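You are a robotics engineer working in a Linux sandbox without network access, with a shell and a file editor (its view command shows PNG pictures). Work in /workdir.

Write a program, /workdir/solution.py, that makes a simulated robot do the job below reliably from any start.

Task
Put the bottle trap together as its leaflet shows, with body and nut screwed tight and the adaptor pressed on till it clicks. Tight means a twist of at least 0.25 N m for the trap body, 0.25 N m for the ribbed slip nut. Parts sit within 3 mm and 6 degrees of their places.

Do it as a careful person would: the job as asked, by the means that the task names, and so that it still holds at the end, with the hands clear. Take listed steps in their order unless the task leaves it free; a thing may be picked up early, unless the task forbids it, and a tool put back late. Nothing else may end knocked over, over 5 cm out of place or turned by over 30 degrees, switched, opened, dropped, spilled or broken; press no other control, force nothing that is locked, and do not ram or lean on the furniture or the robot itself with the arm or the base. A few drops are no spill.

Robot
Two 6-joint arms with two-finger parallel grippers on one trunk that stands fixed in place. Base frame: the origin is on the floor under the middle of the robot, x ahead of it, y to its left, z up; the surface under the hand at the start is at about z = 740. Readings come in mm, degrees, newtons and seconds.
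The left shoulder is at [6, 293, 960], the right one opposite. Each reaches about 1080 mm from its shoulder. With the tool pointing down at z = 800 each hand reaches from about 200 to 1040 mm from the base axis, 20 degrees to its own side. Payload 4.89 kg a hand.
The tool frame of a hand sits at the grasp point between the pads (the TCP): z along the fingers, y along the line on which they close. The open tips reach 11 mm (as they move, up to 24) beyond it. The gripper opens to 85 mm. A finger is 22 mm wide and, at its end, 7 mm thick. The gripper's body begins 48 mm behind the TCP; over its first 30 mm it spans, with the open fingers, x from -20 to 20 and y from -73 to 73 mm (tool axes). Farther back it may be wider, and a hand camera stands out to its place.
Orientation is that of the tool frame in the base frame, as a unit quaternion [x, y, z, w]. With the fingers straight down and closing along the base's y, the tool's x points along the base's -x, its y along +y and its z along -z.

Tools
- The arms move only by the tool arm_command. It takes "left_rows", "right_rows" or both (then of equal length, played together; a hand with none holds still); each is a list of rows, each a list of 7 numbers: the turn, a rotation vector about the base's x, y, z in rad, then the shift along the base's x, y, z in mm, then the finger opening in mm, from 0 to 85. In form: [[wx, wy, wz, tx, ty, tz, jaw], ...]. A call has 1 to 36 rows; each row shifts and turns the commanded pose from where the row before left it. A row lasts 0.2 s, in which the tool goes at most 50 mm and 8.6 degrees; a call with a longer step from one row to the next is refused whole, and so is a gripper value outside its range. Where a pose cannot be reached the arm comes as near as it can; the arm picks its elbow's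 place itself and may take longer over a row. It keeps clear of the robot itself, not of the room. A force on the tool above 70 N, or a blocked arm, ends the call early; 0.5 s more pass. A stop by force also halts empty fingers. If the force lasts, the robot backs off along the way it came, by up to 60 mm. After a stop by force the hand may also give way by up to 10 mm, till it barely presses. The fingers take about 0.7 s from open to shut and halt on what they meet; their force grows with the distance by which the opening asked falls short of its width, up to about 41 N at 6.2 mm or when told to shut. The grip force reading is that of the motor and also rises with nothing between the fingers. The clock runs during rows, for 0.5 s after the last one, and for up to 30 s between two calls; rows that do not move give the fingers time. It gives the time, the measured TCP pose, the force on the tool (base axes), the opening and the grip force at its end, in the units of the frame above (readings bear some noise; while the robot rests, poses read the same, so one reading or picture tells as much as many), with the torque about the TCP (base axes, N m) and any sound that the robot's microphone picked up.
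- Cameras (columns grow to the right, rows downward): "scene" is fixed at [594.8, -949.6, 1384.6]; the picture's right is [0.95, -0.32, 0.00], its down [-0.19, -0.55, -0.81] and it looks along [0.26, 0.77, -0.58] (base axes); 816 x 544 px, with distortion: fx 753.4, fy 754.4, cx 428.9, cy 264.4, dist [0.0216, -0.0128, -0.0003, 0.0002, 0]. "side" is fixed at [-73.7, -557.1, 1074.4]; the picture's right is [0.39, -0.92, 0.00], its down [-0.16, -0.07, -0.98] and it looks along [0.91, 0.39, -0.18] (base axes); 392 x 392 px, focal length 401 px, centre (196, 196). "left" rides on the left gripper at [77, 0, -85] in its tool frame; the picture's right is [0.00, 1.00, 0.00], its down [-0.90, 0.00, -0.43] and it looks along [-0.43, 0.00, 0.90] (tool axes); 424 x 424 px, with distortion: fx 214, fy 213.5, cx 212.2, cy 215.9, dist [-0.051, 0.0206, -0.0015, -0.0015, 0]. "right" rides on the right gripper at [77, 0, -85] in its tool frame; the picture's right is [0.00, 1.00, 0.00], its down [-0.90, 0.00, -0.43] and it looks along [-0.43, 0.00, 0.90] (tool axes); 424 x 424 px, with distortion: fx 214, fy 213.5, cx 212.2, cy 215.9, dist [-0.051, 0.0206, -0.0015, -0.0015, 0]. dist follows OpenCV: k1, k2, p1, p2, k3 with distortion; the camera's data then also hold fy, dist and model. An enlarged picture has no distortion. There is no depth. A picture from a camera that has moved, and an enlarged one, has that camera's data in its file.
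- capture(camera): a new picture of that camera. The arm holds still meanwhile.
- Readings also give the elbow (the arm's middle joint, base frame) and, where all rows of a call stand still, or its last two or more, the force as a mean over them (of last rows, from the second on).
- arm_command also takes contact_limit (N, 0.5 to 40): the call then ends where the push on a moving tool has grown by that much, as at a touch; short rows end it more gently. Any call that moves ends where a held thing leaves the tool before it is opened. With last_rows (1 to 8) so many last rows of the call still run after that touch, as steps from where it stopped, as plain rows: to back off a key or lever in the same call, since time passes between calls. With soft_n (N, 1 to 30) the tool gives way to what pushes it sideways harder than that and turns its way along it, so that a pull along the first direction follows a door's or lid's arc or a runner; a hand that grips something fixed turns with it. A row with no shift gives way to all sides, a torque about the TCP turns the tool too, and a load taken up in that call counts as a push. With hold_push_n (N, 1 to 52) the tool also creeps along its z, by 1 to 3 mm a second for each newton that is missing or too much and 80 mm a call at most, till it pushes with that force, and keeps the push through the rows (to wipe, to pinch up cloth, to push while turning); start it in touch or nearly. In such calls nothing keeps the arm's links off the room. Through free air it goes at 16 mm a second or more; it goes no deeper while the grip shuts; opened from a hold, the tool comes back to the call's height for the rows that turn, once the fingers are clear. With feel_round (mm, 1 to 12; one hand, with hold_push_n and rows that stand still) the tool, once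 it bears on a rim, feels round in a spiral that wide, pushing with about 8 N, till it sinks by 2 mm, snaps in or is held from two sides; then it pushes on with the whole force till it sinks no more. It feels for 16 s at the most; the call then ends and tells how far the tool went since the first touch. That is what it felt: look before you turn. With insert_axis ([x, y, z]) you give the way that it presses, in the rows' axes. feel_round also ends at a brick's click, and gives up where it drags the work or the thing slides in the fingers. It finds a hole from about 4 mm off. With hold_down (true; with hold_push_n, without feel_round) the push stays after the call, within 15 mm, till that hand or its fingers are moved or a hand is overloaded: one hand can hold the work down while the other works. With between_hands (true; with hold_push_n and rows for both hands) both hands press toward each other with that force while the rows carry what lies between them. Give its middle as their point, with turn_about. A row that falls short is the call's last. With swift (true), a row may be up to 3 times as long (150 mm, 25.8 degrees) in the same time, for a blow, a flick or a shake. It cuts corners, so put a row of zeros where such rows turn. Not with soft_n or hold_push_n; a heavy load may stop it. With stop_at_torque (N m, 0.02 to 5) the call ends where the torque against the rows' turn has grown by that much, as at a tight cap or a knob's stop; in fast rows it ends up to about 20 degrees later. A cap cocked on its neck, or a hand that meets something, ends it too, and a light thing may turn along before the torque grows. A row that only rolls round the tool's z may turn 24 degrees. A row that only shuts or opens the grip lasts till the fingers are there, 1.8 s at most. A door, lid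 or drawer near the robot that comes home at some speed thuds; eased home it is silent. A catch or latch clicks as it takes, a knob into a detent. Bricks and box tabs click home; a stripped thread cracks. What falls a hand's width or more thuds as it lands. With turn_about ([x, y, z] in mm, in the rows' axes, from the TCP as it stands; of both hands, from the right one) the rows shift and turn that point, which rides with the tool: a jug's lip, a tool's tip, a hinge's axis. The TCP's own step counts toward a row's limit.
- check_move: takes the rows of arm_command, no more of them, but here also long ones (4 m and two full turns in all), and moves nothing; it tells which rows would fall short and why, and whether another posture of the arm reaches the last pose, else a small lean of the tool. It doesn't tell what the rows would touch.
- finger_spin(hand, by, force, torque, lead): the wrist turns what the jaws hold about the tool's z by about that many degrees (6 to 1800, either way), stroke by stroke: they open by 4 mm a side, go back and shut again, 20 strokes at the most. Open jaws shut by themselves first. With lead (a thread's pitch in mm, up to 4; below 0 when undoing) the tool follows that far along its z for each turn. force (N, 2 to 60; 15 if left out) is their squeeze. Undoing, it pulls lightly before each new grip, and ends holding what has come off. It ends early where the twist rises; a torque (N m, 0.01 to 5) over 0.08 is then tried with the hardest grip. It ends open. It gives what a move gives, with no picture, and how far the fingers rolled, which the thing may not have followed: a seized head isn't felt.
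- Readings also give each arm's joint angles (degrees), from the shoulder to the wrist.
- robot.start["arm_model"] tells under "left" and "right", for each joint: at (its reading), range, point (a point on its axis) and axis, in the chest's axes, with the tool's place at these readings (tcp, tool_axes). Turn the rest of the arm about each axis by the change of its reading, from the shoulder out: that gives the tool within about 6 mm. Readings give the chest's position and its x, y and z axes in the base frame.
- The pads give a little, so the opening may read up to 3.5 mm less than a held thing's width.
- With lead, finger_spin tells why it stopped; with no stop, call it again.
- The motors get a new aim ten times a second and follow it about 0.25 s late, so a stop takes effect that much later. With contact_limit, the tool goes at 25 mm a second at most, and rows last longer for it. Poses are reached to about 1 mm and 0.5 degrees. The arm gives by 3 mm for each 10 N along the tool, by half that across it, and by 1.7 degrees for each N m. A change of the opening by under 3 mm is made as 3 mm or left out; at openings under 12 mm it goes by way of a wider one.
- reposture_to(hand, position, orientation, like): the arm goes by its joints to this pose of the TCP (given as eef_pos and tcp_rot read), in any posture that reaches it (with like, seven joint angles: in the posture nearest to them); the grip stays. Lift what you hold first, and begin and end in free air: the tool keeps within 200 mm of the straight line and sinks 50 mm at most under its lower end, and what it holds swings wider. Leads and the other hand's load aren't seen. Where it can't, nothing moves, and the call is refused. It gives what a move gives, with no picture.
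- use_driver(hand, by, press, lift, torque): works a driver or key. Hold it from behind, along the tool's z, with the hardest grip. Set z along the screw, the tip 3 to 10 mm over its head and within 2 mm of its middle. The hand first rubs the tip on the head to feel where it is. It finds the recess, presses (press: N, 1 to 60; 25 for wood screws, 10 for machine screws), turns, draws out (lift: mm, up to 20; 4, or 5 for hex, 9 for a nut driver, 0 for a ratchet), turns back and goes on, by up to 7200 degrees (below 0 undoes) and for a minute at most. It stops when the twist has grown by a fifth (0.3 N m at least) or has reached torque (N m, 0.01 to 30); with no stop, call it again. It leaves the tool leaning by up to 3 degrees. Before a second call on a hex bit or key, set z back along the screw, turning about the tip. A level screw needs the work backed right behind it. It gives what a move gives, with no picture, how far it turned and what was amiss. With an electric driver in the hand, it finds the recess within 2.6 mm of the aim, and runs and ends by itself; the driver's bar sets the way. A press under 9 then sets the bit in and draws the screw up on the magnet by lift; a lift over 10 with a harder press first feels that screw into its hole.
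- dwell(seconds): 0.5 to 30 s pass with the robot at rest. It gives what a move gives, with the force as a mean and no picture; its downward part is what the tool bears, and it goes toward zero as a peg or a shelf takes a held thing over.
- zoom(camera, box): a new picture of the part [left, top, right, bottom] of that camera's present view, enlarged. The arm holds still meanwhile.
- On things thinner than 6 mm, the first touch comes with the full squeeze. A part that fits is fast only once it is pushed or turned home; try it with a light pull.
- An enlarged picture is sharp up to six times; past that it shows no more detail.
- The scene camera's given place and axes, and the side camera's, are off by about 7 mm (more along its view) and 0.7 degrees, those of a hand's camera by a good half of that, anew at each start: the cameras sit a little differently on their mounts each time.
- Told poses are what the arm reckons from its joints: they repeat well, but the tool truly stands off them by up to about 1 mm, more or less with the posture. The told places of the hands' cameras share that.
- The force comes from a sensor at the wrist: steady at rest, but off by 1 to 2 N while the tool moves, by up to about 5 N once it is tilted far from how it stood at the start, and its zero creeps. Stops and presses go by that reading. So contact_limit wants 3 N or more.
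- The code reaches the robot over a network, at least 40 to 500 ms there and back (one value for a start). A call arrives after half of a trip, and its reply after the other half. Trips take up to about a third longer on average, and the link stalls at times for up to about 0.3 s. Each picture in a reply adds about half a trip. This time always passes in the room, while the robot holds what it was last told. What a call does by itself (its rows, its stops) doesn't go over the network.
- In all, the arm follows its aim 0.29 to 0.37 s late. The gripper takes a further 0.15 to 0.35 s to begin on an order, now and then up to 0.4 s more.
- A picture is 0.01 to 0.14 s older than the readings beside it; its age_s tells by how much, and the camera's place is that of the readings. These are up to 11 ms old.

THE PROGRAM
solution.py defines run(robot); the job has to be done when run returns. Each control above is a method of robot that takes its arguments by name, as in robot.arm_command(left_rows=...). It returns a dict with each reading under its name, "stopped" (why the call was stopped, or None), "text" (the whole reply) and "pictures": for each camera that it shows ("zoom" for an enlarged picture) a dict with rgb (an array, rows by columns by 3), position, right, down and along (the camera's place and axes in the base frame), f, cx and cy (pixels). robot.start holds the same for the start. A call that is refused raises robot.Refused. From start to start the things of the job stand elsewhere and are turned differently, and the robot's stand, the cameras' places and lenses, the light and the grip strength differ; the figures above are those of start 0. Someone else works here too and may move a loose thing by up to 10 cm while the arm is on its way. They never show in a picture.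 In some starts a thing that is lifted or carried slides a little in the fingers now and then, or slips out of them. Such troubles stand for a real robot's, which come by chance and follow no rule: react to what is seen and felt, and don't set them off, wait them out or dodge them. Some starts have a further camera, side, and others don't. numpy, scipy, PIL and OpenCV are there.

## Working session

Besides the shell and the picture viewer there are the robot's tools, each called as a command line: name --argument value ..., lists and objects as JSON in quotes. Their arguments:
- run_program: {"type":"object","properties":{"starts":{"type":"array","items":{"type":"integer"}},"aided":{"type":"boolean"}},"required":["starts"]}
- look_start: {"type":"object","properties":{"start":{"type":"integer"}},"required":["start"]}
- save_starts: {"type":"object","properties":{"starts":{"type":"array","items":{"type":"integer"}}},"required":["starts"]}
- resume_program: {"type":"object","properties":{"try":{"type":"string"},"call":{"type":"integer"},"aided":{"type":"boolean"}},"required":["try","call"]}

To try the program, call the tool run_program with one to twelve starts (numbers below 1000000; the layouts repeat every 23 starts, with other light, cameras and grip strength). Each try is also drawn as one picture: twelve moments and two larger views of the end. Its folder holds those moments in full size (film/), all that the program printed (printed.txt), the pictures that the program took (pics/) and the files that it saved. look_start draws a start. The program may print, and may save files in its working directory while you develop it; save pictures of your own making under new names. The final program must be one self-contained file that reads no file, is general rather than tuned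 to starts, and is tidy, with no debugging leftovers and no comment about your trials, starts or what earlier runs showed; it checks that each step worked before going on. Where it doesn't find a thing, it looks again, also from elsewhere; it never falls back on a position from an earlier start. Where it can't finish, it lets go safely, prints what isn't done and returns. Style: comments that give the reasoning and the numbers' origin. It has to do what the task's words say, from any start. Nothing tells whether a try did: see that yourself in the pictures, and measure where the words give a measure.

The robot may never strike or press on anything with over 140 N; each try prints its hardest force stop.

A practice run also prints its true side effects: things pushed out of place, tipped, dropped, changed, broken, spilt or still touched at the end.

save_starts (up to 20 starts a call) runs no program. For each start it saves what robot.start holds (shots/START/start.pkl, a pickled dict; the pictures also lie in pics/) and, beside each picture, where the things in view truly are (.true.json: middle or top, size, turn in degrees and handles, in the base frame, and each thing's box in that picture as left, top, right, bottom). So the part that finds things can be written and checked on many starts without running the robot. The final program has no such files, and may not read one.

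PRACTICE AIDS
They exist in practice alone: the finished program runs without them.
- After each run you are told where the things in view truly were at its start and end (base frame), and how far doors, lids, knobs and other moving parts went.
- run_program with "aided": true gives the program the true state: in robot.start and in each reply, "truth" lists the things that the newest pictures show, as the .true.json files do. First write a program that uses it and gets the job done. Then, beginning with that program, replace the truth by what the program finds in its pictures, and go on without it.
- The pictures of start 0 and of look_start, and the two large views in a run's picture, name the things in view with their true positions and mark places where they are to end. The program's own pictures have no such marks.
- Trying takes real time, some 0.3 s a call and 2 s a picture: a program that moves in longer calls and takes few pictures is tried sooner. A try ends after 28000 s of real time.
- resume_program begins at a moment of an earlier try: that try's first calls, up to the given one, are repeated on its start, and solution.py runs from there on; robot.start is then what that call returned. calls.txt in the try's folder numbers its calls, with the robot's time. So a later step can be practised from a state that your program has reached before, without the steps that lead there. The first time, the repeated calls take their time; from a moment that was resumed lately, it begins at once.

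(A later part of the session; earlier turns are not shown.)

```bash
cd /workdir && sed -n 1340,1762p solution.py
```

```text
                del cleared.things[thing]
                if not cleared.handle(self.arm, solid):
                    continue
            handle = self.bench.handle(self.arm, thing)
            if handle:
                self.pick(thing, *handle)
                return self.set_down(spots or self.free_spots() if thing is solid else self.free_spots([(place, 90)]))
        del self.things[solid]  # The next attempt looks afresh.
        raise Setback(f"the {solid.name} is out of the hand's reach")


# ---------------------------------------------------------------------------
# The job
# ---------------------------------------------------------------------------

MATES = {SIEVE: BOWL, SEAL: BOWL, BODY: BOWL, TUBE: BODY, WASHER: TUBE, NUT: TUBE, ADAPTOR: TUBE}
# How far above its seat a part comes to rest when it is merely set on: on the start of
# its thread, or on the bead that it has to click over.
PROUD = {BODY: 6.0, NUT: 6.0, ADAPTOR: 5.0}
PITCH = 2.5  # of both threads
TIGHT = 0.4  # the 0.25 asked for, 0.05 that a thread takes to run, and a margin for the sensor
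CLICK = 28.0  # more than the 24 N that the firmest push fit takes
HOME = 1.5  # how far a part may stand above its seat: half of what the task allows
ATTEMPTS = 9
DOCK_ROOM = 66.0  # the radius that the outlet sweeps, with a margin
MOORED = np.array([3, 3, 0.2, 0.5, 0.5, 3])  # play of the trap in the helper's hand, which gives a little


class Dock:
    """A place for the bowl by the table's near edge, with the way in which the helper holds it there.

    Its own friction on the mat would not take the twist. The hand lies nearly level, to be under the
    outlet's sweep, with its tips 7 mm past the axis between the table and the flange; what sticks
    out below it is beyond the table's edge.
    """

    # The wrist flipped or not, the hand's yaw and pitch, and the bowl's x on the mat. Where the
    # robot stands close to the table, only a flipped wrist fits between them, coming from aside.
    STANCES = [(False, 0, 10, -155), (True, 25, 18, -146), (True, 40, 18, -163), (True, 50, 18, -179)]

    def __init__(self, mat, place, flipped, yaw, pitch):
        self.place, self.flipped = place, flipped
        R = mat.R @ about("z", yaw) @ about("y", 90 + pitch) @ about("z", 180 * flipped)
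        self.pose = Frame(place + 14 * (UP - R[:, 2]), R)
        self.before = self.pose + (5 * UP - 70 * self.pose.z)
        self.above = self.before + 150 * UP
        self.hand = (Hand(GRIPS[BOWL].width), self.pose)
        self.footprint = [(place, DOCK_ROOM), (self.pose.at(-45), 80.0), (self.pose.at(-100), 80.0)]

    def room_from(self, points):
        return min(length((points - middle)[:, :2]).min() - radius for middle, radius in self.footprint)


class Assembler(Handler):
    """Builds the trap up from the bowl, in the leaflet's order."""

    def __init__(self, robot):
        super().__init__(robot)
        self.built = [BOWL]
        self.way_back = []  # the helper's, while it is at the table
        self.snags = []  # places of the bowl at which the helper has met something

    # Holding the bowl

    def helper_reaches(self, dock):
        """Whether the helper gets to a dock clear of the room, the robot's beam and the other arm."""
        arm, helper = self.arm, self.helper.turned_over() if dock.flipped else self.helper
        way = [helper.pose, dock.above, dock.before, dock.pose + 8 * UP]
        if helper.flipped != dock.flipped or Bench(self.bench.mat).spare(helper, way, 70.0) < 0:
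            return False
        limbs = np.vstack([helper.limbs(pose) for pose in way[1:]])
        corners = self.bench.mat.out(grid([-1, 1], [-1, 1], [1]) * [*MAT_HALF, 100])
        others = np.vstack([points for p in corners if (points := arm.limbs(arm.posed(p, 0))) is not None])
        return (length(limbs[:, None] - others).min() > 2 * LIMB_RADIUS + 10
                and length((limbs[6:, ::2] - BEAM_EDGE).clip(0)).min() > LIMB_RADIUS - 8)

    def docks(self):
        """The docks that both hands reach, in the first stance that has several."""
        mat, bowl = self.bench.mat, self.where(BOWL).p
        docks = []
        for *stance, x in Dock.STANCES:
            places = mat.out(grid([x], span(135, 9.0), [0]))
            places = [bowl, *places] if length(places - bowl).min() < 7 else places
            docks += [dock for place in places if self.workable(place)
                      if self.helper_reaches(dock := Dock(mat, place, *stance))]
            if len(docks) >= 8:
                break
        if not docks:
            raise Setback("there is no place that both hands reach")
        return docks

    def choose_dock(self):
        """The dock that needs the least clearing, and the things that are in its way."""
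        options = []
        for dock in self.docks():
            room = {solid: dock.room_from(frame.out(solid.skin)) for solid, frame in self.bench.others(BOWL)}
            crowd, far = [solid for solid in room if room[solid] < 0], length(dock.place - self.things[BOWL].p)
            # Each thing that has to be moved costs more than all the room or distance that a dock saves.
            cost = 100 * len(crowd) - min([15, *room.values()]) + 40 * (far > 1) + far / 30
            options.append((cost + 300 * sum(length(dock.place - snag) < 30 for snag in self.snags), (dock, crowd)))
        dock, crowd = cheapest(options)
        return dock, crowd or self.boxed_in(dock)

    def boxed_in(self, dock):
        """The parts that the hand could not get at, past the trap and the helper, when their turn comes."""
        parts = []
        for count, part in enumerate(PARTS[1:], 1):
            later = {solid: self.where(solid) for solid in PARTS[count:]}
            bench = Bench(self.bench.mat, {joined(PARTS[:count]).core: Frame(dock.place), **later}, [dock.hand])
            if not bench.best_pose(self.arm, part, CARRYING[part]):
                parts.append(part)
        return parts

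    def moor(self):
        """Stand the bowl by the table's edge and have the helper hold it there."""
        for _ in range(8):
            self.find_lost()
            dock, crowd = self.choose_dock()
            self.reserved = [(middle, radius + 10) for middle, radius in dock.footprint]
            if crowd:
                self.rehome(crowd[0])
            elif length(dock.place - self.things[BOWL].p) > 1:
                self.rehome(BOWL, [dock.place])
            else:
                return self.hold_bowl(dock)
        raise Setback("the bowl does not get to the table's edge")

    def hold_bowl(self, dock):
        """Bring the helper's fingers round the bowl, and see that they have it."""
        arm, helper = self.arm, self.helper
        # The working hand watches from beyond the bowl, its camera turned away from the wall.
        mat = self.bench.mat
        lookouts = [arm.posed(dock.place + 70 * mat.x + 190 * UP, roll) for roll in span(150, 30)]
        self.travel(cheapest([(pose.x @ mat.y, pose) for pose in lookouts]))
        if dock.flipped and not helper.flipped:
            helper.flip_wrist()
        helper.opening, self.way_back = 70.0, [dock.before, dock.above, helper.pose]
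        try:
            helper.move(dock.above, dock.before)
            self.glance(BOWL)
            if any(dock.room_from(frame.out(solid.skin)) < -4 for solid, frame in self.bench.others(BOWL)):
                raise Setback("something is in the helper's way")
            pose = dock.pose + (self.things[BOWL].p - dock.place) * [1, 1, 0]
            if helper.feel(pose + UP, limit=8.0):
                self.snags.append(dock.place)
                raise Setback("the helper met something on its way to the bowl")
            helper.settle(pose)
            helper.fingers(0.0)
            self.glance(BOWL)
            if abs(helper.gap - GRIPS[BOWL].width) > 3 or length((self.things[BOWL].p - pose.at(14))[:2]) > 4:
                raise Setback("the helper did not get hold of the bowl")
        except Setback:
            self.dismiss_helper()
            raise
        self.bench.hands = [(Hand(helper.gap), helper.pose)]

    def dismiss_helper(self):
        way, self.way_back, self.bench.hands = self.way_back, [], []
        if way:
            self.helper.fingers(70.0)
            self.helper.move(way[0], step=12.0)
            self.helper.move(*way[1:])

    def fetch(self, part):
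        """Get the part into the fingers, held straight."""
        for _ in range(5):
            self.find_lost()
            if part is BODY and length(self.where(TUBE).p - self.where(self.trap).p) < DOCK_ROOM + TUBE.radius - 2:
                self.rehome(TUBE)  # It is tall enough for the outlet to sweep it over.
                continue
            self.where(part)
            pose = self.bench.best_pose(self.arm, part, GRIPS[part], [0])
            if pose:
                return self.pick(part, GRIPS[part], pose)
            self.rehome(part)
        raise Setback(f"the {part.name} cannot be gripped straight")

    # Looking at the trap

    def look_at_trap(self):
        """An enlarged picture of the trap, from which its place and its lean are brought up to date."""
        frame = self.things[self.trap]
        picture = self.arm.picture(surround(self.trap, frame, 10))
        seen = Sighting(picture, self.trap, frame, MOORED, self.bench.others(self.trap), within=5.0)
        if seen.support < 0.2:
            raise Setback("the trap does not show in its place")
        self.things[self.trap] = self.trap.resting(seen.frame.R) + [*seen.frame.p[:2], TABLE]
        return picture

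    def find_outlet(self):
        """See from right above which way the outlet points, for the hand to keep clear of it."""
        arm, frame = self.arm, self.things[self.trap]
        poses = [arm.posed([*frame.p[:2], self.headroom + 45], roll) for roll in span(150, 30)]
        poses = [pose + -CAMERA_OUT * pose.x for pose in poses]
        self.travel(min(poses, key=lambda pose: (self.bench.clearance(arm, pose, arm.gap) < 5, arm.turn_to(pose))))
        seen = self.bench.track(arm.picture(surround(self.trap.core, frame, 36)), self.trap, 4.0)
        if not seen or seen.support < 0.2:
            raise Setback("the trap does not show in its place")
        self.things[self.trap] = seen.frame

    def on_trap(self, picture, part, play=0.7):
        """The sighting of one part on the trap. Only the tube sits loosely enough to lean."""
        trap, lean = self.things[self.trap], 2.0 if part in (TUBE, ADAPTOR) else 0.5
        others = [(other, trap + SEATS[other] * trap.z) for other in self.built if other is not part] + self.bench.hands
        return Sighting(picture, part, trap + SEATS[part] * trap.z, np.array([0.7, 0.7, play, lean, lean, 1]), others)

    def sight(self, part):
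        """Carry the part to beside the trap, with the camera right over it, and find the rim there."""
        arm, mate, trap, options = self.arm, MATES[part], self.things[self.trap], []
        for spin in range(0, 360, 15):
            over = self.holding_at([*trap.p[:2], self.headroom + 1], spin)
            beside = over + unit(over.x * [1, 1, 0]) * -80
            down = self.holding_at(trap.at(SEATS[mate] + mate.height if self.grip.inside else SEATS[part]), spin)
            spare = min(self.spare([beside + UP, beside, over, down + 45 * UP], arm.gap, self.trap),
                        self.bench.spare(arm, [over, down + 3 * UP], self.grip.loose, self.trap))
            if spare >= 0 and abs(arm.roll(over)) < ROLL_LIMIT - 10:
                # The load had better hang over the table than beyond its edge.
                outward = 25 * (over.x @ self.bench.mat.x)
                options.append((arm.turn_to(over) / 20 - min(spare, 15) + outward, beside))
        if not options:
            raise Setback(f"the {part.name} cannot be put on as it is held")
        self.carry(cheapest(options))
        rim = self.on_trap(self.look_at_trap(), mate)
        return rim.frame.at(mate.height)

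    # Putting on

    def line_up(self, point, height=0.0):
        """Bring the load's axis, at that height, to a point; gives the pose that would do so exactly."""
        arm = self.arm
        if not self.measure_held() or angle(self.in_hand.z, -UP) > 10:
            raise Setback(f"the {self.held.name} sits askew in the fingers")
        arm.move(self.holding_at(point, height=height), step=20.0)
        return arm.pose + (point - (arm.pose @ self.in_hand).at(height))

    def lower(self, rest):
        """Let the load down by touch; tells whether its foot came to that height.

        The hand gives way after each touch, which centres a part that only rubs.
        """
        arm = self.arm
        arm.tare()
        for _ in range(4):
            proud = (arm.pose @ self.in_hand).p[2] - rest
            touched = arm.feel(arm.pose + -min(proud + 3, 24) * self.things[self.trap].z, step=2.5, limit=6.0)
            if (arm.pose @ self.in_hand).p[2] - rest < (2.5 if touched else 0.5):
                arm.ease()
                return True
        return False

    def put_on(self, part):
        """Set the held part on the trap. One that is to be screwed or pressed stays in the fingers."""
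        arm, grip = self.arm, self.grip
        rim = self.sight(part)
        self.line_up(np.array([*rim[:2], self.headroom]))
        mouth = 20.0 if part is NUT else 0.0  # The nut is wide inside; only the hole in its top fits the tube.
        for _ in range(3):
            arm.settle(self.line_up(rim + 4 * UP, mouth))
            above = arm.pose + 8 * UP
            if self.lower(rim[2] - grip.low if grip.inside else TABLE + SEATS[part] + PROUD.get(part, 0.0)):
                if part not in PROUD:
                    self.let_go()
                self.held = None
                return self.count_in(self.built + [part])
            arm.move(above, step=10.0)
        raise Setback(f"the {part.name} catches on its way down")

    def count_in(self, parts):
        """Take these parts for the trap, and the rest for loose."""
        frame = self.things.pop(self.trap)
        self.built, self.expected = parts, [joined(parts), *PARTS[len(parts):]]
        self.things[self.trap] = frame

    def miss(self, part):
        """Count the last part as loose again, so that it is looked for on the table."""
        self.count_in(self.built[:-1])
        raise Setback(f"the {part.name} is not on the trap")

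    # Making fast

    def over_trap(self, height, opening, roll=None):
        """Bring the fingertips down the trap's axis to a height; tells by how much they fall short."""
        arm, trap = self.arm, self.things[self.trap]
        roll = arm.roll(arm.pose) if roll is None else roll
        goal = arm.posed(trap.at(height + tip_depth(opening)), np.clip(roll, -150, 150))
        self.travel(goal + trap.z * (self.trap.height + 14 - height), opening)
        arm.tare()
        arm.feel(goal, limit=6.0)
        arm.ease()
        return arm.pose.p[2] - goal.p[2]

    def gauge(self, part):
        """How far a part stands above its seat, from the height at which the fingertips meet its top."""
        self.withdraw()
        proud = self.over_trap(SEATS[part] + part.height - 6, GRIPS[part].width - 12) - 6
        self.withdraw()
        if proud < -3.5:  # The fingers went past where its top would be.
            self.miss(part)
        return proud

    def take_hold(self, part):
        """Grip a part that is on the trap, unless it is still held and has not slid."""
        arm, grip = self.arm, GRIPS[part]
        slid = arm.pose.at(tip_depth(grip.width))[2] - TABLE - SEATS[part] - PROUD[part] - grip.low
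        if arm.opening != grip.tight or arm.gap < grip.width - 5 or abs(slid) > 2.5:
            arm.fingers(grip.loose)
            self.over_trap(SEATS[part] + self.gauge(part) + grip.low, grip.loose)
            arm.fingers(grip.tight)
        if abs(arm.gap - grip.width) > PAD_GIVE:
            arm.fingers(grip.loose)
            self.miss(part)

    def screw(self, part):
        """Screw a part down its two turns, with most of a third to spare; tells whether it took the full twist."""
        arm = self.arm
        self.take_hold(part)
        reply = arm.note(self.robot.finger_spin(hand=arm.side, by=1000, force=25, torque=TIGHT, lead=PITCH))
        arm.opening = GRIPS[part].loose
        return "torque asked for" in (reply["stopped"] or "")

    def click(self, part):
        """Press the adaptor down; tells whether it was heard to click or bore more than a click takes."""
        arm = self.arm
        self.take_hold(part)
        for _ in range(6):
            arm.shift(-7 * UP, step=2.0)
            home = "heard" in arm.reply or arm.push > CLICK
            if home:
                break
        arm.ease()
        arm.fingers(GRIPS[part].loose)
        return home

    def spread(self, ring):
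        """Free a ring that hangs askew on a rim, by spreading it with a twist."""
        arm, grip, mate = self.arm, GRIPS[ring], MATES[ring]
        self.over_trap(SEATS[mate] + mate.height + 0.5, grip.loose, -45)
        arm.fingers(grip.tight)
        arm.move(arm.posed(arm.pose.p, 45))
        arm.fingers(grip.loose)

    def tamp(self, ring):
        """Press a ring down to its seat at four places."""
        for roll in (45, -45):
            self.withdraw()
            self.over_trap(SEATS[ring] + ring.height + 1, 2 * ring.radius - 4, roll)
            self.arm.fingers(2 * ring.radius + 8)

    def shows_seated(self, part):
        """Whether the part shows at its seat."""
        self.withdraw()
        self.arm.fingers(70.0)
        seen = self.on_trap(self.look_at_trap(), part, play=2.0)
        proud = seen.frame.p[2] - TABLE - SEATS[part]
        # The trap's own edges can pass for a ring's, and its shade for the tube's grey.
        return abs(proud) < 2.5 and (seen.support > 0.5 if part is TUBE else seen.support > 0.35 and seen.colour > 0.26)

    def fasten(self, part):
        """Make a part fast that is on the trap, and check it. White on white, the screwed ones hardly show."""
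        if part in RINGS:
            for remedy in (self.spread, self.tamp, self.miss):
                if self.shows_seated(part):
                    return
                print(f"The {part.name} does not show at its seat.")
                remedy(part)
        if part in PROUD:
            home = (self.click if part is ADAPTOR else self.screw)(part) and self.gauge(part) < HOME
        else:
            home = self.shows_seated(part) or self.gauge(part) < HOME
        if not home:
            raise Setback(f"the {part.name} is not home")
        if part is BODY:
            self.find_outlet()

    def add(self, part):
        """Fit the next part, from wherever an earlier attempt has left it."""
        self.find_lost()
        if part in self.things:
            self.fetch(part)
            self.put_on(part)
        elif part not in self.built:  # It is nowhere on the table, so it may have fallen onto the trap.
            self.count_in(self.built + [part])
        self.fasten(part)

    def release(self):
        """Have the helper let go, and see that the trap stands by itself."""
        self.arm.fingers(70.0)
        self.dismiss_helper()
        self.look_at_trap()

    def persist(self, step):
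        """Try a step till it works, starting afresh with an empty hand after each setback."""
        for left in range(ATTEMPTS, 0, -1):
            try:
                self.empty_hand()
                return step()
            except (Setback, self.robot.Refused) as trouble:
                if left == 1:
                    raise Setback(str(trouble)) from trouble
                print(f"Trying again: {trouble}.")

    def stand_back(self):
        """Get both hands clear, whatever else has gone wrong."""
        for step in (self.empty_hand, lambda: self.travel(self.home(0, TABLE + 330)), self.dismiss_helper):
            for _ in range(2):
                with suppress(Setback, self.robot.Refused):
                    step()
                    break


def run(robot):
    job = Assembler(robot)
    to_do = [("find the parts", job.settle_in), ("hold the bowl", job.moor),
             *((f"fit the {part.name}", partial(job.add, part)) for part in PARTS[1:]),
             ("leave the trap standing", job.release)]
    try:
        while to_do:
            job.persist(to_do[0][1])
            del to_do[0]
    except Setback as trouble:
        print(f"Not done: {', '.join(words for words, _ in to_do)}. Reason: {trouble}.")
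    finally:
        job.stand_back()
```

run_program --starts '[3012,3013,3014,3015,3016,3017,3018,3019,3020,3021,3022,3023]'

```text
start 3012: the program ran to its end; ended at 683 s after 236 calls; force stops 0; side effects: none; picture: runs/043_start3012/film.png
truly, at the start (base frame, mm): trap bowl middle [851.0, -175.0, 768.0], turned 120.0 degrees; scrap sieve middle [712.0, -326.0, 775.0], turned 15.0 degrees; bowl seal middle [817.0, -353.0, 743.0], turned 134.0 degrees; inlet tube middle [1007.0, -295.0, 785.0], turned -170.0 degrees; tube washer middle [917.0, -325.0, 743.0], turned 58.0 degrees; trap body middle [623.0, -145.0, 780.0], turned -113.0 degrees; ribbed slip nut middle [931.0, -237.0, 752.0], turned 138.0 degrees; waste adaptor middle [904.0, -94.0, 758.0], turned -43.0 degrees; wooden linen tray middle [608.0, -495.0, 751.0], turned -135.0 degrees; hand towel middle [410.0, -597.0, 760.0], its own corners [[505.0, -635.0, 741.0], [473.0, -543.0, 741.0], [255.0, -598.0, 741.0], [425.0, -579.0, 768.0]], 24% lying open
truly, at the end (base frame, mm): trap bowl middle [739.0, -86.0, 768.0], turned 111.0 degrees; scrap sieve middle [739.0, -86.0, 779.0], turned -68.0 degrees; bowl seal middle [739.0, -86.0, 777.0], turned 138.0 degrees; inlet tube middle [738.0, -86.0, 884.0], turned 170.0 degrees; tube washer middle [738.0, -86.0, 864.0], turned 71.0 degrees; trap body middle [729.0, -96.0, 821.0], turned -134.0 degrees; ribbed slip nut middle [739.0, -86.0, 860.0], turned 109.0 degrees; waste adaptor middle [738.0, -86.0, 931.0], turned -133.0 degrees; wooden linen tray middle [608.0, -495.0, 751.0], turned -135.0 degrees

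start 3013: the program ran to its end; ended at 782 s after 275 calls; force stops 0; side effects: none; picture: runs/043_start3013/film.png
truly, at the start (base frame, mm): trap bowl middle [826.0, -227.0, 768.0], turned -31.0 degrees; scrap sieve middle [733.0, -166.0, 775.0], turned -12.0 degrees; bowl seal middle [947.0, -335.0, 743.0], turned -54.0 degrees; inlet tube middle [882.0, -109.0, 785.0], turned 115.0 degrees; tube washer middle [784.0, -344.0, 743.0], turned -15.0 degrees; trap body middle [845.0, -410.0, 780.0], turned -151.0 degrees; ribbed slip nut middle [687.0, -328.0, 752.0], turned -142.0 degrees; waste adaptor middle [664.0, -232.0, 758.0], turned 77.0 degrees; wooden linen tray middle [573.0, -530.0, 751.0], turned -135.0 degrees; hand towel middle [374.0, -633.0, 760.0], its own corners [[469.0, -670.0, 741.0], [438.0, -578.0, 741.0], [220.0, -633.0, 741.0], [390.0, -614.0, 768.0]], 24% lying open
truly, at the end (base frame, mm): trap bowl middle [562.0, -257.0, 768.0], turned -39.0 degrees; scrap sieve middle [562.0, -257.0, 779.0], turned -142.0 degrees; bowl seal middle [562.0, -257.0, 777.0], turned -93.0 degrees; inlet tube middle [562.0, -256.0, 884.0], turned 23.0 degrees; tube washer middle [562.0, -257.0, 864.0], turned -9.0 degrees; trap body middle [549.0, -262.0, 821.0], turned -156.0 degrees; ribbed slip nut middle [562.0, -257.0, 860.0], turned -177.0 degrees; waste adaptor middle [562.0, -256.0, 931.0], turned 69.0 degrees; wooden linen tray middle [573.0, -530.0, 751.0], turned -135.0 degrees
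Trying again: stopped in row 9 (right hand): the held thing left the tool; the commanded pose is now the measured one.
Trying again: stopped in row 14 (right hand): the held thing left the tool; the commanded pose is now the measured one.

start 3014: the program ran to its end; ended at 662 s after 260 calls; force stops 0; side effects: none; picture: runs/043_start3014/film.png
truly, at the start (base frame, mm): trap bowl middle [837.0, -133.0, 768.0], turned -136.0 degrees; scrap sieve middle [996.0, -281.0, 775.0], turned -137.0 degrees; bowl seal middle [947.0, -216.0, 743.0], turned 20.0 degrees; inlet tube middle [845.0, -229.0, 785.0], turned 35.0 degrees; tube washer middle [916.0, -353.0, 743.0], turned -47.0 degrees; trap body middle [784.0, -281.0, 780.0], turned 140.0 degrees; ribbed slip nut middle [891.0, -64.0, 752.0], turned 87.0 degrees; waste adaptor middle [841.0, -384.0, 758.0], turned -122.0 degrees; wooden linen tray middle [679.0, -495.0, 751.0], turned -135.0 degrees; hand towel middle [480.0, -597.0, 760.0], its own corners [[575.0, -635.0, 741.0], [544.0, -543.0, 741.0], [325.0, -598.0, 741.0], [496.0, -579.0, 768.0]], 24% lying open
truly, at the end (base frame, mm): trap bowl middle [789.0, -103.0, 768.0], turned -138.0 degrees; scrap sieve middle [789.0, -102.0, 779.0], turned 145.0 degrees; bowl seal middle [789.0, -102.0, 777.0], turned -139.0 degrees; inlet tube middle [788.0, -103.0, 884.0], turned 15.0 degrees; tube washer middle [789.0, -103.0, 864.0], turned -105.0 degrees; trap body middle [776.0, -97.0, 821.0], turned 154.0 degrees; ribbed slip nut middle [789.0, -103.0, 860.0], turned 43.0 degrees; waste adaptor middle [788.0, -103.0, 931.0], turned -137.0 degrees; wooden linen tray middle [679.0, -495.0, 751.0], turned -135.0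 degrees

start 3015: the program ran to its end; ended at 493 s after 202 calls; force stops 0; side effects: none; picture: runs/043_start3015/film.png
truly, at the start (base frame, mm): trap bowl middle [913.0, -190.0, 768.0], turned -8.0 degrees; scrap sieve middle [790.0, -119.0, 775.0], turned -150.0 degrees; bowl seal middle [877.0, -366.0, 743.0], turned -37.0 degrees; inlet tube middle [756.0, -289.0, 785.0], turned -81.0 degrees; tube washer middle [875.0, -105.0, 743.0], turned -76.0 degrees; trap body middle [1035.0, -264.0, 780.0], turned -87.0 degrees; ribbed slip nut middle [850.0, -263.0, 752.0], turned -37.0 degrees; waste adaptor middle [704.0, -227.0, 758.0], turned -161.0 degrees; hand towel middle [480.0, -597.0, 760.0], its own corners [[575.0, -635.0, 741.0], [544.0, -543.0, 741.0], [326.0, -598.0, 741.0], [496.0, -579.0, 768.0]], 24% lying open; wooden linen tray middle [679.0, -495.0, 751.0], turned -135.0 degrees
truly, at the end (base frame, mm): trap bowl middle [707.0, -184.0, 768.0], turned -13.0 degrees; scrap sieve middle [707.0, -183.0, 779.0], turned 114.0 degrees; bowl seal middle [706.0, -184.0, 777.0], turned -28.0 degrees; inlet tube middle [800.0, -64.0, 756.0], turned 25.0 degrees; tube washer middle [875.0, -105.0, 743.0], turned -76.0 degrees; trap body middle [695.0, -177.0, 821.0], turned 149.0 degrees; ribbed slip nut middle [850.0, -263.0, 752.0], turned -37.0 degrees; waste adaptor middle [788.0, -360.0, 758.0], turned 179.0 degrees; wooden linen tray middle [679.0, -495.0, 751.0], turned -135.0 degrees
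The seal does not show at its seat.
Trying again: stopped in row 13 (right hand): the held thing left the tool; the commanded pose is now the measured one.
Trying again: the arm could not reach a pose.
Trying again: the arm could not reach a pose.
Trying again: the arm could not reach a pose.
Trying again: the arm could not reach a pose.
Trying again: the arm could not reach a pose.
Trying again: the arm could not reach a pose.
Trying again: the arm could not reach a pose.
Not done: fit the tube, fit the washer, fit the nut, fit the adaptor, leave the trap standing. Reason: the arm could not reach a pose.

start 3016: the program ran to its end; ended at 598 s after 237 calls; force stops 0; side effects: none; picture: runs/043_start3016/film.png
truly, at the start (base frame, mm): trap bowl middle [814.0, -380.0, 768.0], turned -127.0 degrees; scrap sieve middle [911.0, -442.0, 775.0], turned -134.0 degrees; bowl seal middle [938.0, -325.0, 743.0], turned -95.0 degrees; inlet tube middle [806.0, -488.0, 785.0], turned -128.0 degrees; tube washer middle [906.0, -195.0, 743.0], turned 132.0 degrees; trap body middle [642.0, -314.0, 780.0], turned -14.0 degrees; ribbed slip nut middle [809.0, -239.0, 752.0], turned -28.0 degrees; waste adaptor middle [762.0, -179.0, 758.0], turned -63.0 degrees; hand towel middle [445.0, -703.0, 760.0], its own corners [[540.0, -741.0, 741.0], [509.0, -649.0, 741.0], [290.0, -704.0, 741.0], [461.0, -685.0, 768.0]], 24% lying open; wooden linen tray middle [643.0, -601.0, 751.0], turned -135.0 degrees
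truly, at the end (base frame, mm): trap bowl middle [694.0, -275.0, 768.0], turned -128.0 degrees; scrap sieve middle [694.0, -275.0, 779.0], turned 136.0 degrees; bowl seal middle [694.0, -275.0, 777.0], turned -97.0 degrees; inlet tube middle [695.0, -274.0, 884.0], turned -157.0 degrees; tube washer middle [694.0, -274.0, 864.0], turned 146.0 degrees; trap body middle [708.0, -277.0, 821.0], turned -11.0 degrees; ribbed slip nut middle [694.0, -275.0, 860.0], turned -80.0 degrees; waste adaptor middle [695.0, -274.0, 931.0], turned 27.0 degrees; wooden linen tray middle [643.0, -601.0, 751.0], turned -135.0 degrees

start 3017: the program ran to its end; ended at 886 s after 390 calls; force stops 0; side effects: none; picture: runs/043_start3017/film.png
truly, at the start (base frame, mm): trap bowl middle [659.0, -188.0, 768.0], turned 141.0 degrees; scrap sieve middle [897.0, -77.0, 775.0], turned -64.0 degrees; bowl seal middle [872.0, -245.0, 743.0], turned -88.0 degrees; inlet tube middle [750.0, -270.0, 785.0], turned -70.0 degrees; tube washer middle [965.0, -115.0, 743.0], turned 137.0 degrees; trap body middle [927.0, -347.0, 780.0], turned 143.0 degrees; ribbed slip nut middle [727.0, -128.0, 752.0], turned -123.0 degrees; waste adaptor middle [848.0, -150.0, 758.0], turned -137.0 degrees; hand towel middle [445.0, -562.0, 760.0], its own corners [[540.0, -600.0, 741.0], [509.0, -508.0, 741.0], [290.0, -562.0, 741.0], [460.0, -544.0, 768.0]], 24% lying open; wooden linen tray middle [643.0, -460.0, 751.0], turned -135.0 degrees
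truly, at the end (base frame, mm): trap bowl middle [633.0, -188.0, 768.0], turned 141.0 degrees; scrap sieve middle [632.0, -188.0, 779.0], turned -154.0 degrees; bowl seal middle [633.0, -189.0, 777.0], turned -87.0 degrees; inlet tube middle [633.0, -188.0, 884.0], turned -95.0 degrees; tube washer middle [633.0, -188.0, 864.0], turned 24.0 degrees; trap body middle [621.0, -180.0, 821.0], turned 146.0 degrees; ribbed slip nut middle [633.0, -188.0, 860.0], turned 168.0 degrees; waste adaptor middle [633.0, -188.0, 931.0], turned -153.0 degrees; wooden linen tray middle [643.0, -460.0, 751.0], turned -135.0 degrees
Trying again: the washer is not in the fingers.
Trying again: the washer is not in the fingers.
Trying again: the washer is not in the fingers.
The washer does not show at its seat.
The washer does not show at its seat.
The washer does not show at its seat.
Trying again: the washer is not on the trap.
The washer does not show at its seat.
The washer does not show at its seat.
The washer does not show at its seat.
Trying again: the washer is not on the trap.
The washer does not show at its seat.
The washer does not show at its seat.
The washer does not show at its seat.
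Trying again: the washer is not on the trap.
The washer does not show at its seat.

start 3018: the program ran to its end; ended at 891 s after 336 calls; force stops 0; side effects: none; picture: runs/043_start3018/film.png
truly, at the start (base frame, mm): trap bowl middle [759.0, -377.0, 768.0], turned 61.0 degrees; scrap sieve middle [852.0, -109.0, 775.0], turned -50.0 degrees; bowl seal middle [898.0, -454.0, 743.0], turned -33.0 degrees; inlet tube middle [715.0, -282.0, 785.0], turned 2.0 degrees; tube washer middle [897.0, -185.0, 743.0], turned -21.0 degrees; trap body middle [960.0, -281.0, 780.0], turned 89.0 degrees; ribbed slip nut middle [716.0, -156.0, 752.0], turned 53.0 degrees; waste adaptor middle [774.0, -206.0, 758.0], turned 102.0 degrees; wooden linen tray middle [608.0, -566.0, 751.0], turned -135.0 degrees; hand towel middle [410.0, -668.0, 760.0], its own corners [[505.0, -706.0, 741.0], [473.0, -614.0, 741.0], [255.0, -668.0, 741.0], [425.0, -650.0, 768.0]], 24% lying open
truly, at the end (base frame, mm): trap bowl middle [615.0, -282.0, 768.0], turned 61.0 degrees; scrap sieve middle [614.0, -282.0, 779.0], turned -141.0 degrees; bowl seal middle [615.0, -281.0, 777.0], turned -18.0 degrees; inlet tube middle [614.0, -282.0, 884.0], turned 22.0 degrees; tube washer middle [614.0, -282.0, 864.0], turned 20.0 degrees; trap body middle [618.0, -268.0, 821.0], turned 76.0 degrees; ribbed slip nut middle [615.0, -282.0, 860.0], turned -125.0 degrees; waste adaptor middle [614.0, -282.0, 931.0], turned 74.0 degrees; wooden linen tray middle [608.0, -566.0, 751.0], turned -135.0 degrees
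The washer does not show at its seat.
The washer does not show at its seat.
The washer does not show at its seat.
Trying again: the washer is not on the trap.
The washer does not show at its seat.
The washer does not show at its seat.
The washer does not show at its seat.
Trying again: the washer is not on the trap.
The washer does not show at its seat.
The washer does not show at its seat.
The washer does not show at its seat.
Trying again: the washer is not on the trap.
The washer does not show at its seat.

start 3019: the program ran to its end; ended at 622 s after 256 calls; force stops 0; side effects: none; picture: runs/043_start3019/film.png
truly, at the start (base frame, mm): trap bowl middle [754.0, -350.0, 768.0], turned 10.0 degrees; scrap sieve middle [978.0, -208.0, 775.0], turned 114.0 degrees; bowl seal middle [897.0, -143.0, 743.0], turned 9.0 degrees; inlet tube middle [833.0, -458.0, 785.0], turned -176.0 degrees; tube washer middle [819.0, -225.0, 743.0], turned 137.0 degrees; trap body middle [888.0, -276.0, 780.0], turned 148.0 degrees; ribbed slip nut middle [725.0, -235.0, 752.0], turned -146.0 degrees; waste adaptor middle [640.0, -288.0, 758.0], turned 109.0 degrees; wooden linen tray middle [608.0, -566.0, 751.0], turned -135.0 degrees; hand towel middle [410.0, -668.0, 760.0], its own corners [[505.0, -706.0, 741.0], [473.0, -614.0, 741.0], [255.0, -668.0, 741.0], [425.0, -650.0, 768.0]], 24% lying open
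truly, at the end (base frame, mm): trap bowl middle [703.0, -194.0, 768.0], turned 31.0 degrees; scrap sieve middle [702.0, -194.0, 779.0], turned 24.0 degrees; bowl seal middle [703.0, -194.0, 777.0], turned -162.0 degrees; inlet tube middle [703.0, -194.0, 884.0], turned -174.0 degrees; tube washer middle [703.0, -194.0, 864.0], turned 158.0 degrees; trap body middle [692.0, -184.0, 821.0], turned 138.0 degrees; ribbed slip nut middle [703.0, -194.0, 860.0], turned 175.0 degrees; waste adaptor middle [703.0, -194.0, 931.0], turned 137.0 degrees; wooden linen tray middle [608.0, -566.0, 751.0], turned -135.0 degrees

start 3020: the program ran to its end; ended at 590 s after 239 calls; force stops 0; side effects: none; picture: runs/043_start3020/film.png
truly, at the start (base frame, mm): trap bowl middle [788.0, -66.0, 768.0], turned 166.0 degrees; scrap sieve middle [847.0, -204.0, 775.0], turned 75.0 degrees; bowl seal middle [626.0, -213.0, 743.0], turned 145.0 degrees; inlet tube middle [776.0, -400.0, 785.0], turned 139.0 degrees; tube washer middle [679.0, -322.0, 743.0], turned -162.0 degrees; trap body middle [917.0, -316.0, 780.0], turned 22.0 degrees; ribbed slip nut middle [778.0, -292.0, 752.0], turned -51.0 degrees; waste adaptor middle [754.0, -172.0, 758.0], turned 72.0 degrees; wooden linen tray middle [573.0, -530.0, 751.0], turned -135.0 degrees; leaflet middle [1031.0, -502.0, 873.0], turned -135.0 degrees; hand towel middle [374.0, -633.0, 760.0], its own corners [[469.0, -671.0, 741.0], [438.0, -579.0, 741.0], [219.0, -633.0, 741.0], [390.0, -614.0, 768.0]], 24% lying open
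truly, at the end (base frame, mm): trap bowl middle [699.0, -127.0, 768.0], turned 166.0 degrees; scrap sieve middle [700.0, -127.0, 779.0], turned 0.0 degrees; bowl seal middle [699.0, -127.0, 777.0], turned 177.0 degrees; inlet tube middle [699.0, -127.0, 884.0], turned 123.0 degrees; tube washer middle [700.0, -127.0, 864.0], turned -147.0 degrees; trap body middle [705.0, -140.0, 821.0], turned -62.0 degrees; ribbed slip nut middle [699.0, -127.0, 860.0], turned -54.0 degrees; waste adaptor middle [699.0, -127.0, 931.0], turned 53.0 degrees; wooden linen tray middle [573.0, -530.0, 751.0], turned -135.0 degrees
The seal does not show at its seat.

start 3021: the program ran to its end; ended at 704 s after 258 calls; force stops 0; side effects: none; picture: runs/043_start3021/film.png
truly, at the start (base frame, mm): trap bowl middle [895.0, -208.0, 768.0], turned -149.0 degrees; scrap sieve middle [825.0, -288.0, 775.0], turned -142.0 degrees; bowl seal middle [815.0, -71.0, 743.0], turned 20.0 degrees; inlet tube middle [702.0, -265.0, 785.0], turned -32.0 degrees; tube washer middle [931.0, -333.0, 743.0], turned 173.0 degrees; trap body middle [999.0, -248.0, 780.0], turned 0.0 degrees; ribbed slip nut middle [793.0, -171.0, 752.0], turned -43.0 degrees; waste adaptor middle [901.0, -29.0, 758.0], turned -166.0 degrees; hand towel middle [480.0, -597.0, 760.0], its own corners [[575.0, -635.0, 741.0], [544.0, -543.0, 741.0], [325.0, -598.0, 741.0], [496.0, -579.0, 768.0]], 24% lying open; wooden linen tray middle [679.0, -495.0, 751.0], turned -135.0 degrees
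truly, at the end (base frame, mm): trap bowl middle [690.0, -210.0, 768.0], turned -154.0 degrees; scrap sieve middle [691.0, -211.0, 779.0], turned 138.0 degrees; bowl seal middle [690.0, -210.0, 777.0], turned 0.0 degrees; inlet tube middle [690.0, -210.0, 884.0], turned -39.0 degrees; tube washer middle [690.0, -210.0, 864.0], turned 140.0 degrees; trap body middle [702.0, -218.0, 821.0], turned -36.0 degrees; ribbed slip nut middle [690.0, -210.0, 860.0], turned 23.0 degrees; waste adaptor middle [690.0, -210.0, 931.0], turned 119.0 degrees; wooden linen tray middle [679.0, -495.0, 751.0], turned -135.0 degrees

start 3022: the program ran to its end; ended at 698 s after 281 calls; force stops 0; side effects: none; picture: runs/043_start3022/film.png
truly, at the start (base frame, mm): trap bowl middle [674.0, 323.0, 768.0], turned -13.0 degrees; scrap sieve middle [461.0, 568.0, 775.0], turned -66.0 degrees; bowl seal middle [612.0, 556.0, 743.0], turned 24.0 degrees; inlet tube middle [599.0, 412.0, 785.0], turned -34.0 degrees; tube washer middle [777.0, 278.0, 743.0], turned -42.0 degrees; trap body middle [744.0, 474.0, 780.0], turned -14.0 degrees; ribbed slip nut middle [533.0, 455.0, 752.0], turned -99.0 degrees; waste adaptor middle [478.0, 364.0, 758.0], turned -48.0 degrees; wooden linen tray middle [630.0, 80.0, 751.0], turned -90.0 degrees; hand towel middle [562.0, -133.0, 760.0], its own corners [[656.0, -92.0, 741.0], [569.0, -49.0, 741.0], [453.0, -242.0, 741.0], [560.0, -109.0, 768.0]], 24% lying open
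truly, at the end (base frame, mm): trap bowl middle [425.0, 317.0, 768.0], turned -15.0 degrees; scrap sieve middle [425.0, 318.0, 779.0], turned -137.0 degrees; bowl seal middle [426.0, 318.0, 777.0], turned -131.0 degrees; inlet tube middle [425.0, 317.0, 884.0], turned -35.0 degrees; tube washer middle [426.0, 317.0, 864.0], turned -39.0 degrees; trap body middle [432.0, 305.0, 821.0], turned -60.0 degrees; ribbed slip nut middle [425.0, 317.0, 860.0], turned -154.0 degrees; waste adaptor middle [425.0, 317.0, 931.0], turned -91.0 degrees; hand towel middle [562.0, -133.0, 760.0], its own corners [[656.0, -92.0, 741.0], [569.0, -49.0, 741.0], [453.0, -242.0, 741.0], [560.0, -109.0, 768.0]], 24% lying open; wooden linen tray middle [630.0, 80.0, 751.0], turned -90.0 degrees
Trying again: the bowl is not in the fingers.
Trying again: stopped in row 7 (left hand): the held thing left the tool; the commanded pose is now the measured one.

start 3023: the program ran to its end; ended at 636 s after 224 calls; force stops 0; side effects: none; picture: runs/043_start3023/film.png
truly, at the start (base frame, mm): trap bowl middle [797.0, -414.0, 768.0], turned -71.0 degrees; scrap sieve middle [583.0, -282.0, 775.0], turned 129.0 degrees; bowl seal middle [727.0, -220.0, 743.0], turned 43.0 degrees; inlet tube middle [876.0, -376.0, 785.0], turned -144.0 degrees; tube washer middle [834.0, -330.0, 743.0], turned 124.0 degrees; trap body middle [870.0, -246.0, 780.0], turned -133.0 degrees; ribbed slip nut middle [788.0, -172.0, 752.0], turned 37.0 degrees; waste adaptor middle [647.0, -338.0, 758.0], turned -67.0 degrees; hand towel middle [410.0, -668.0, 760.0], its own corners [[505.0, -706.0, 741.0], [473.0, -614.0, 741.0], [255.0, -668.0, 741.0], [425.0, -650.0,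 768.0]], 24% lying open; wooden linen tray middle [608.0, -566.0, 751.0], turned -135.0 degrees
truly, at the end (base frame, mm): trap bowl middle [683.0, -216.0, 768.0], turned -51.0 degrees; scrap sieve middle [683.0, -216.0, 779.0], turned 53.0 degrees; bowl seal middle [683.0, -216.0, 777.0], turned 39.0 degrees; inlet tube middle [683.0, -216.0, 884.0], turned 172.0 degrees; tube washer middle [682.0, -216.0, 864.0], turned 141.0 degrees; trap body middle [671.0, -224.0, 821.0], turned -148.0 degrees; ribbed slip nut middle [683.0, -216.0, 860.0], turned -24.0 degrees; waste adaptor middle [683.0, -216.0, 931.0], turned -67.0 degrees; wooden linen tray middle [608.0, -566.0, 751.0], turned -135.0 degrees
```

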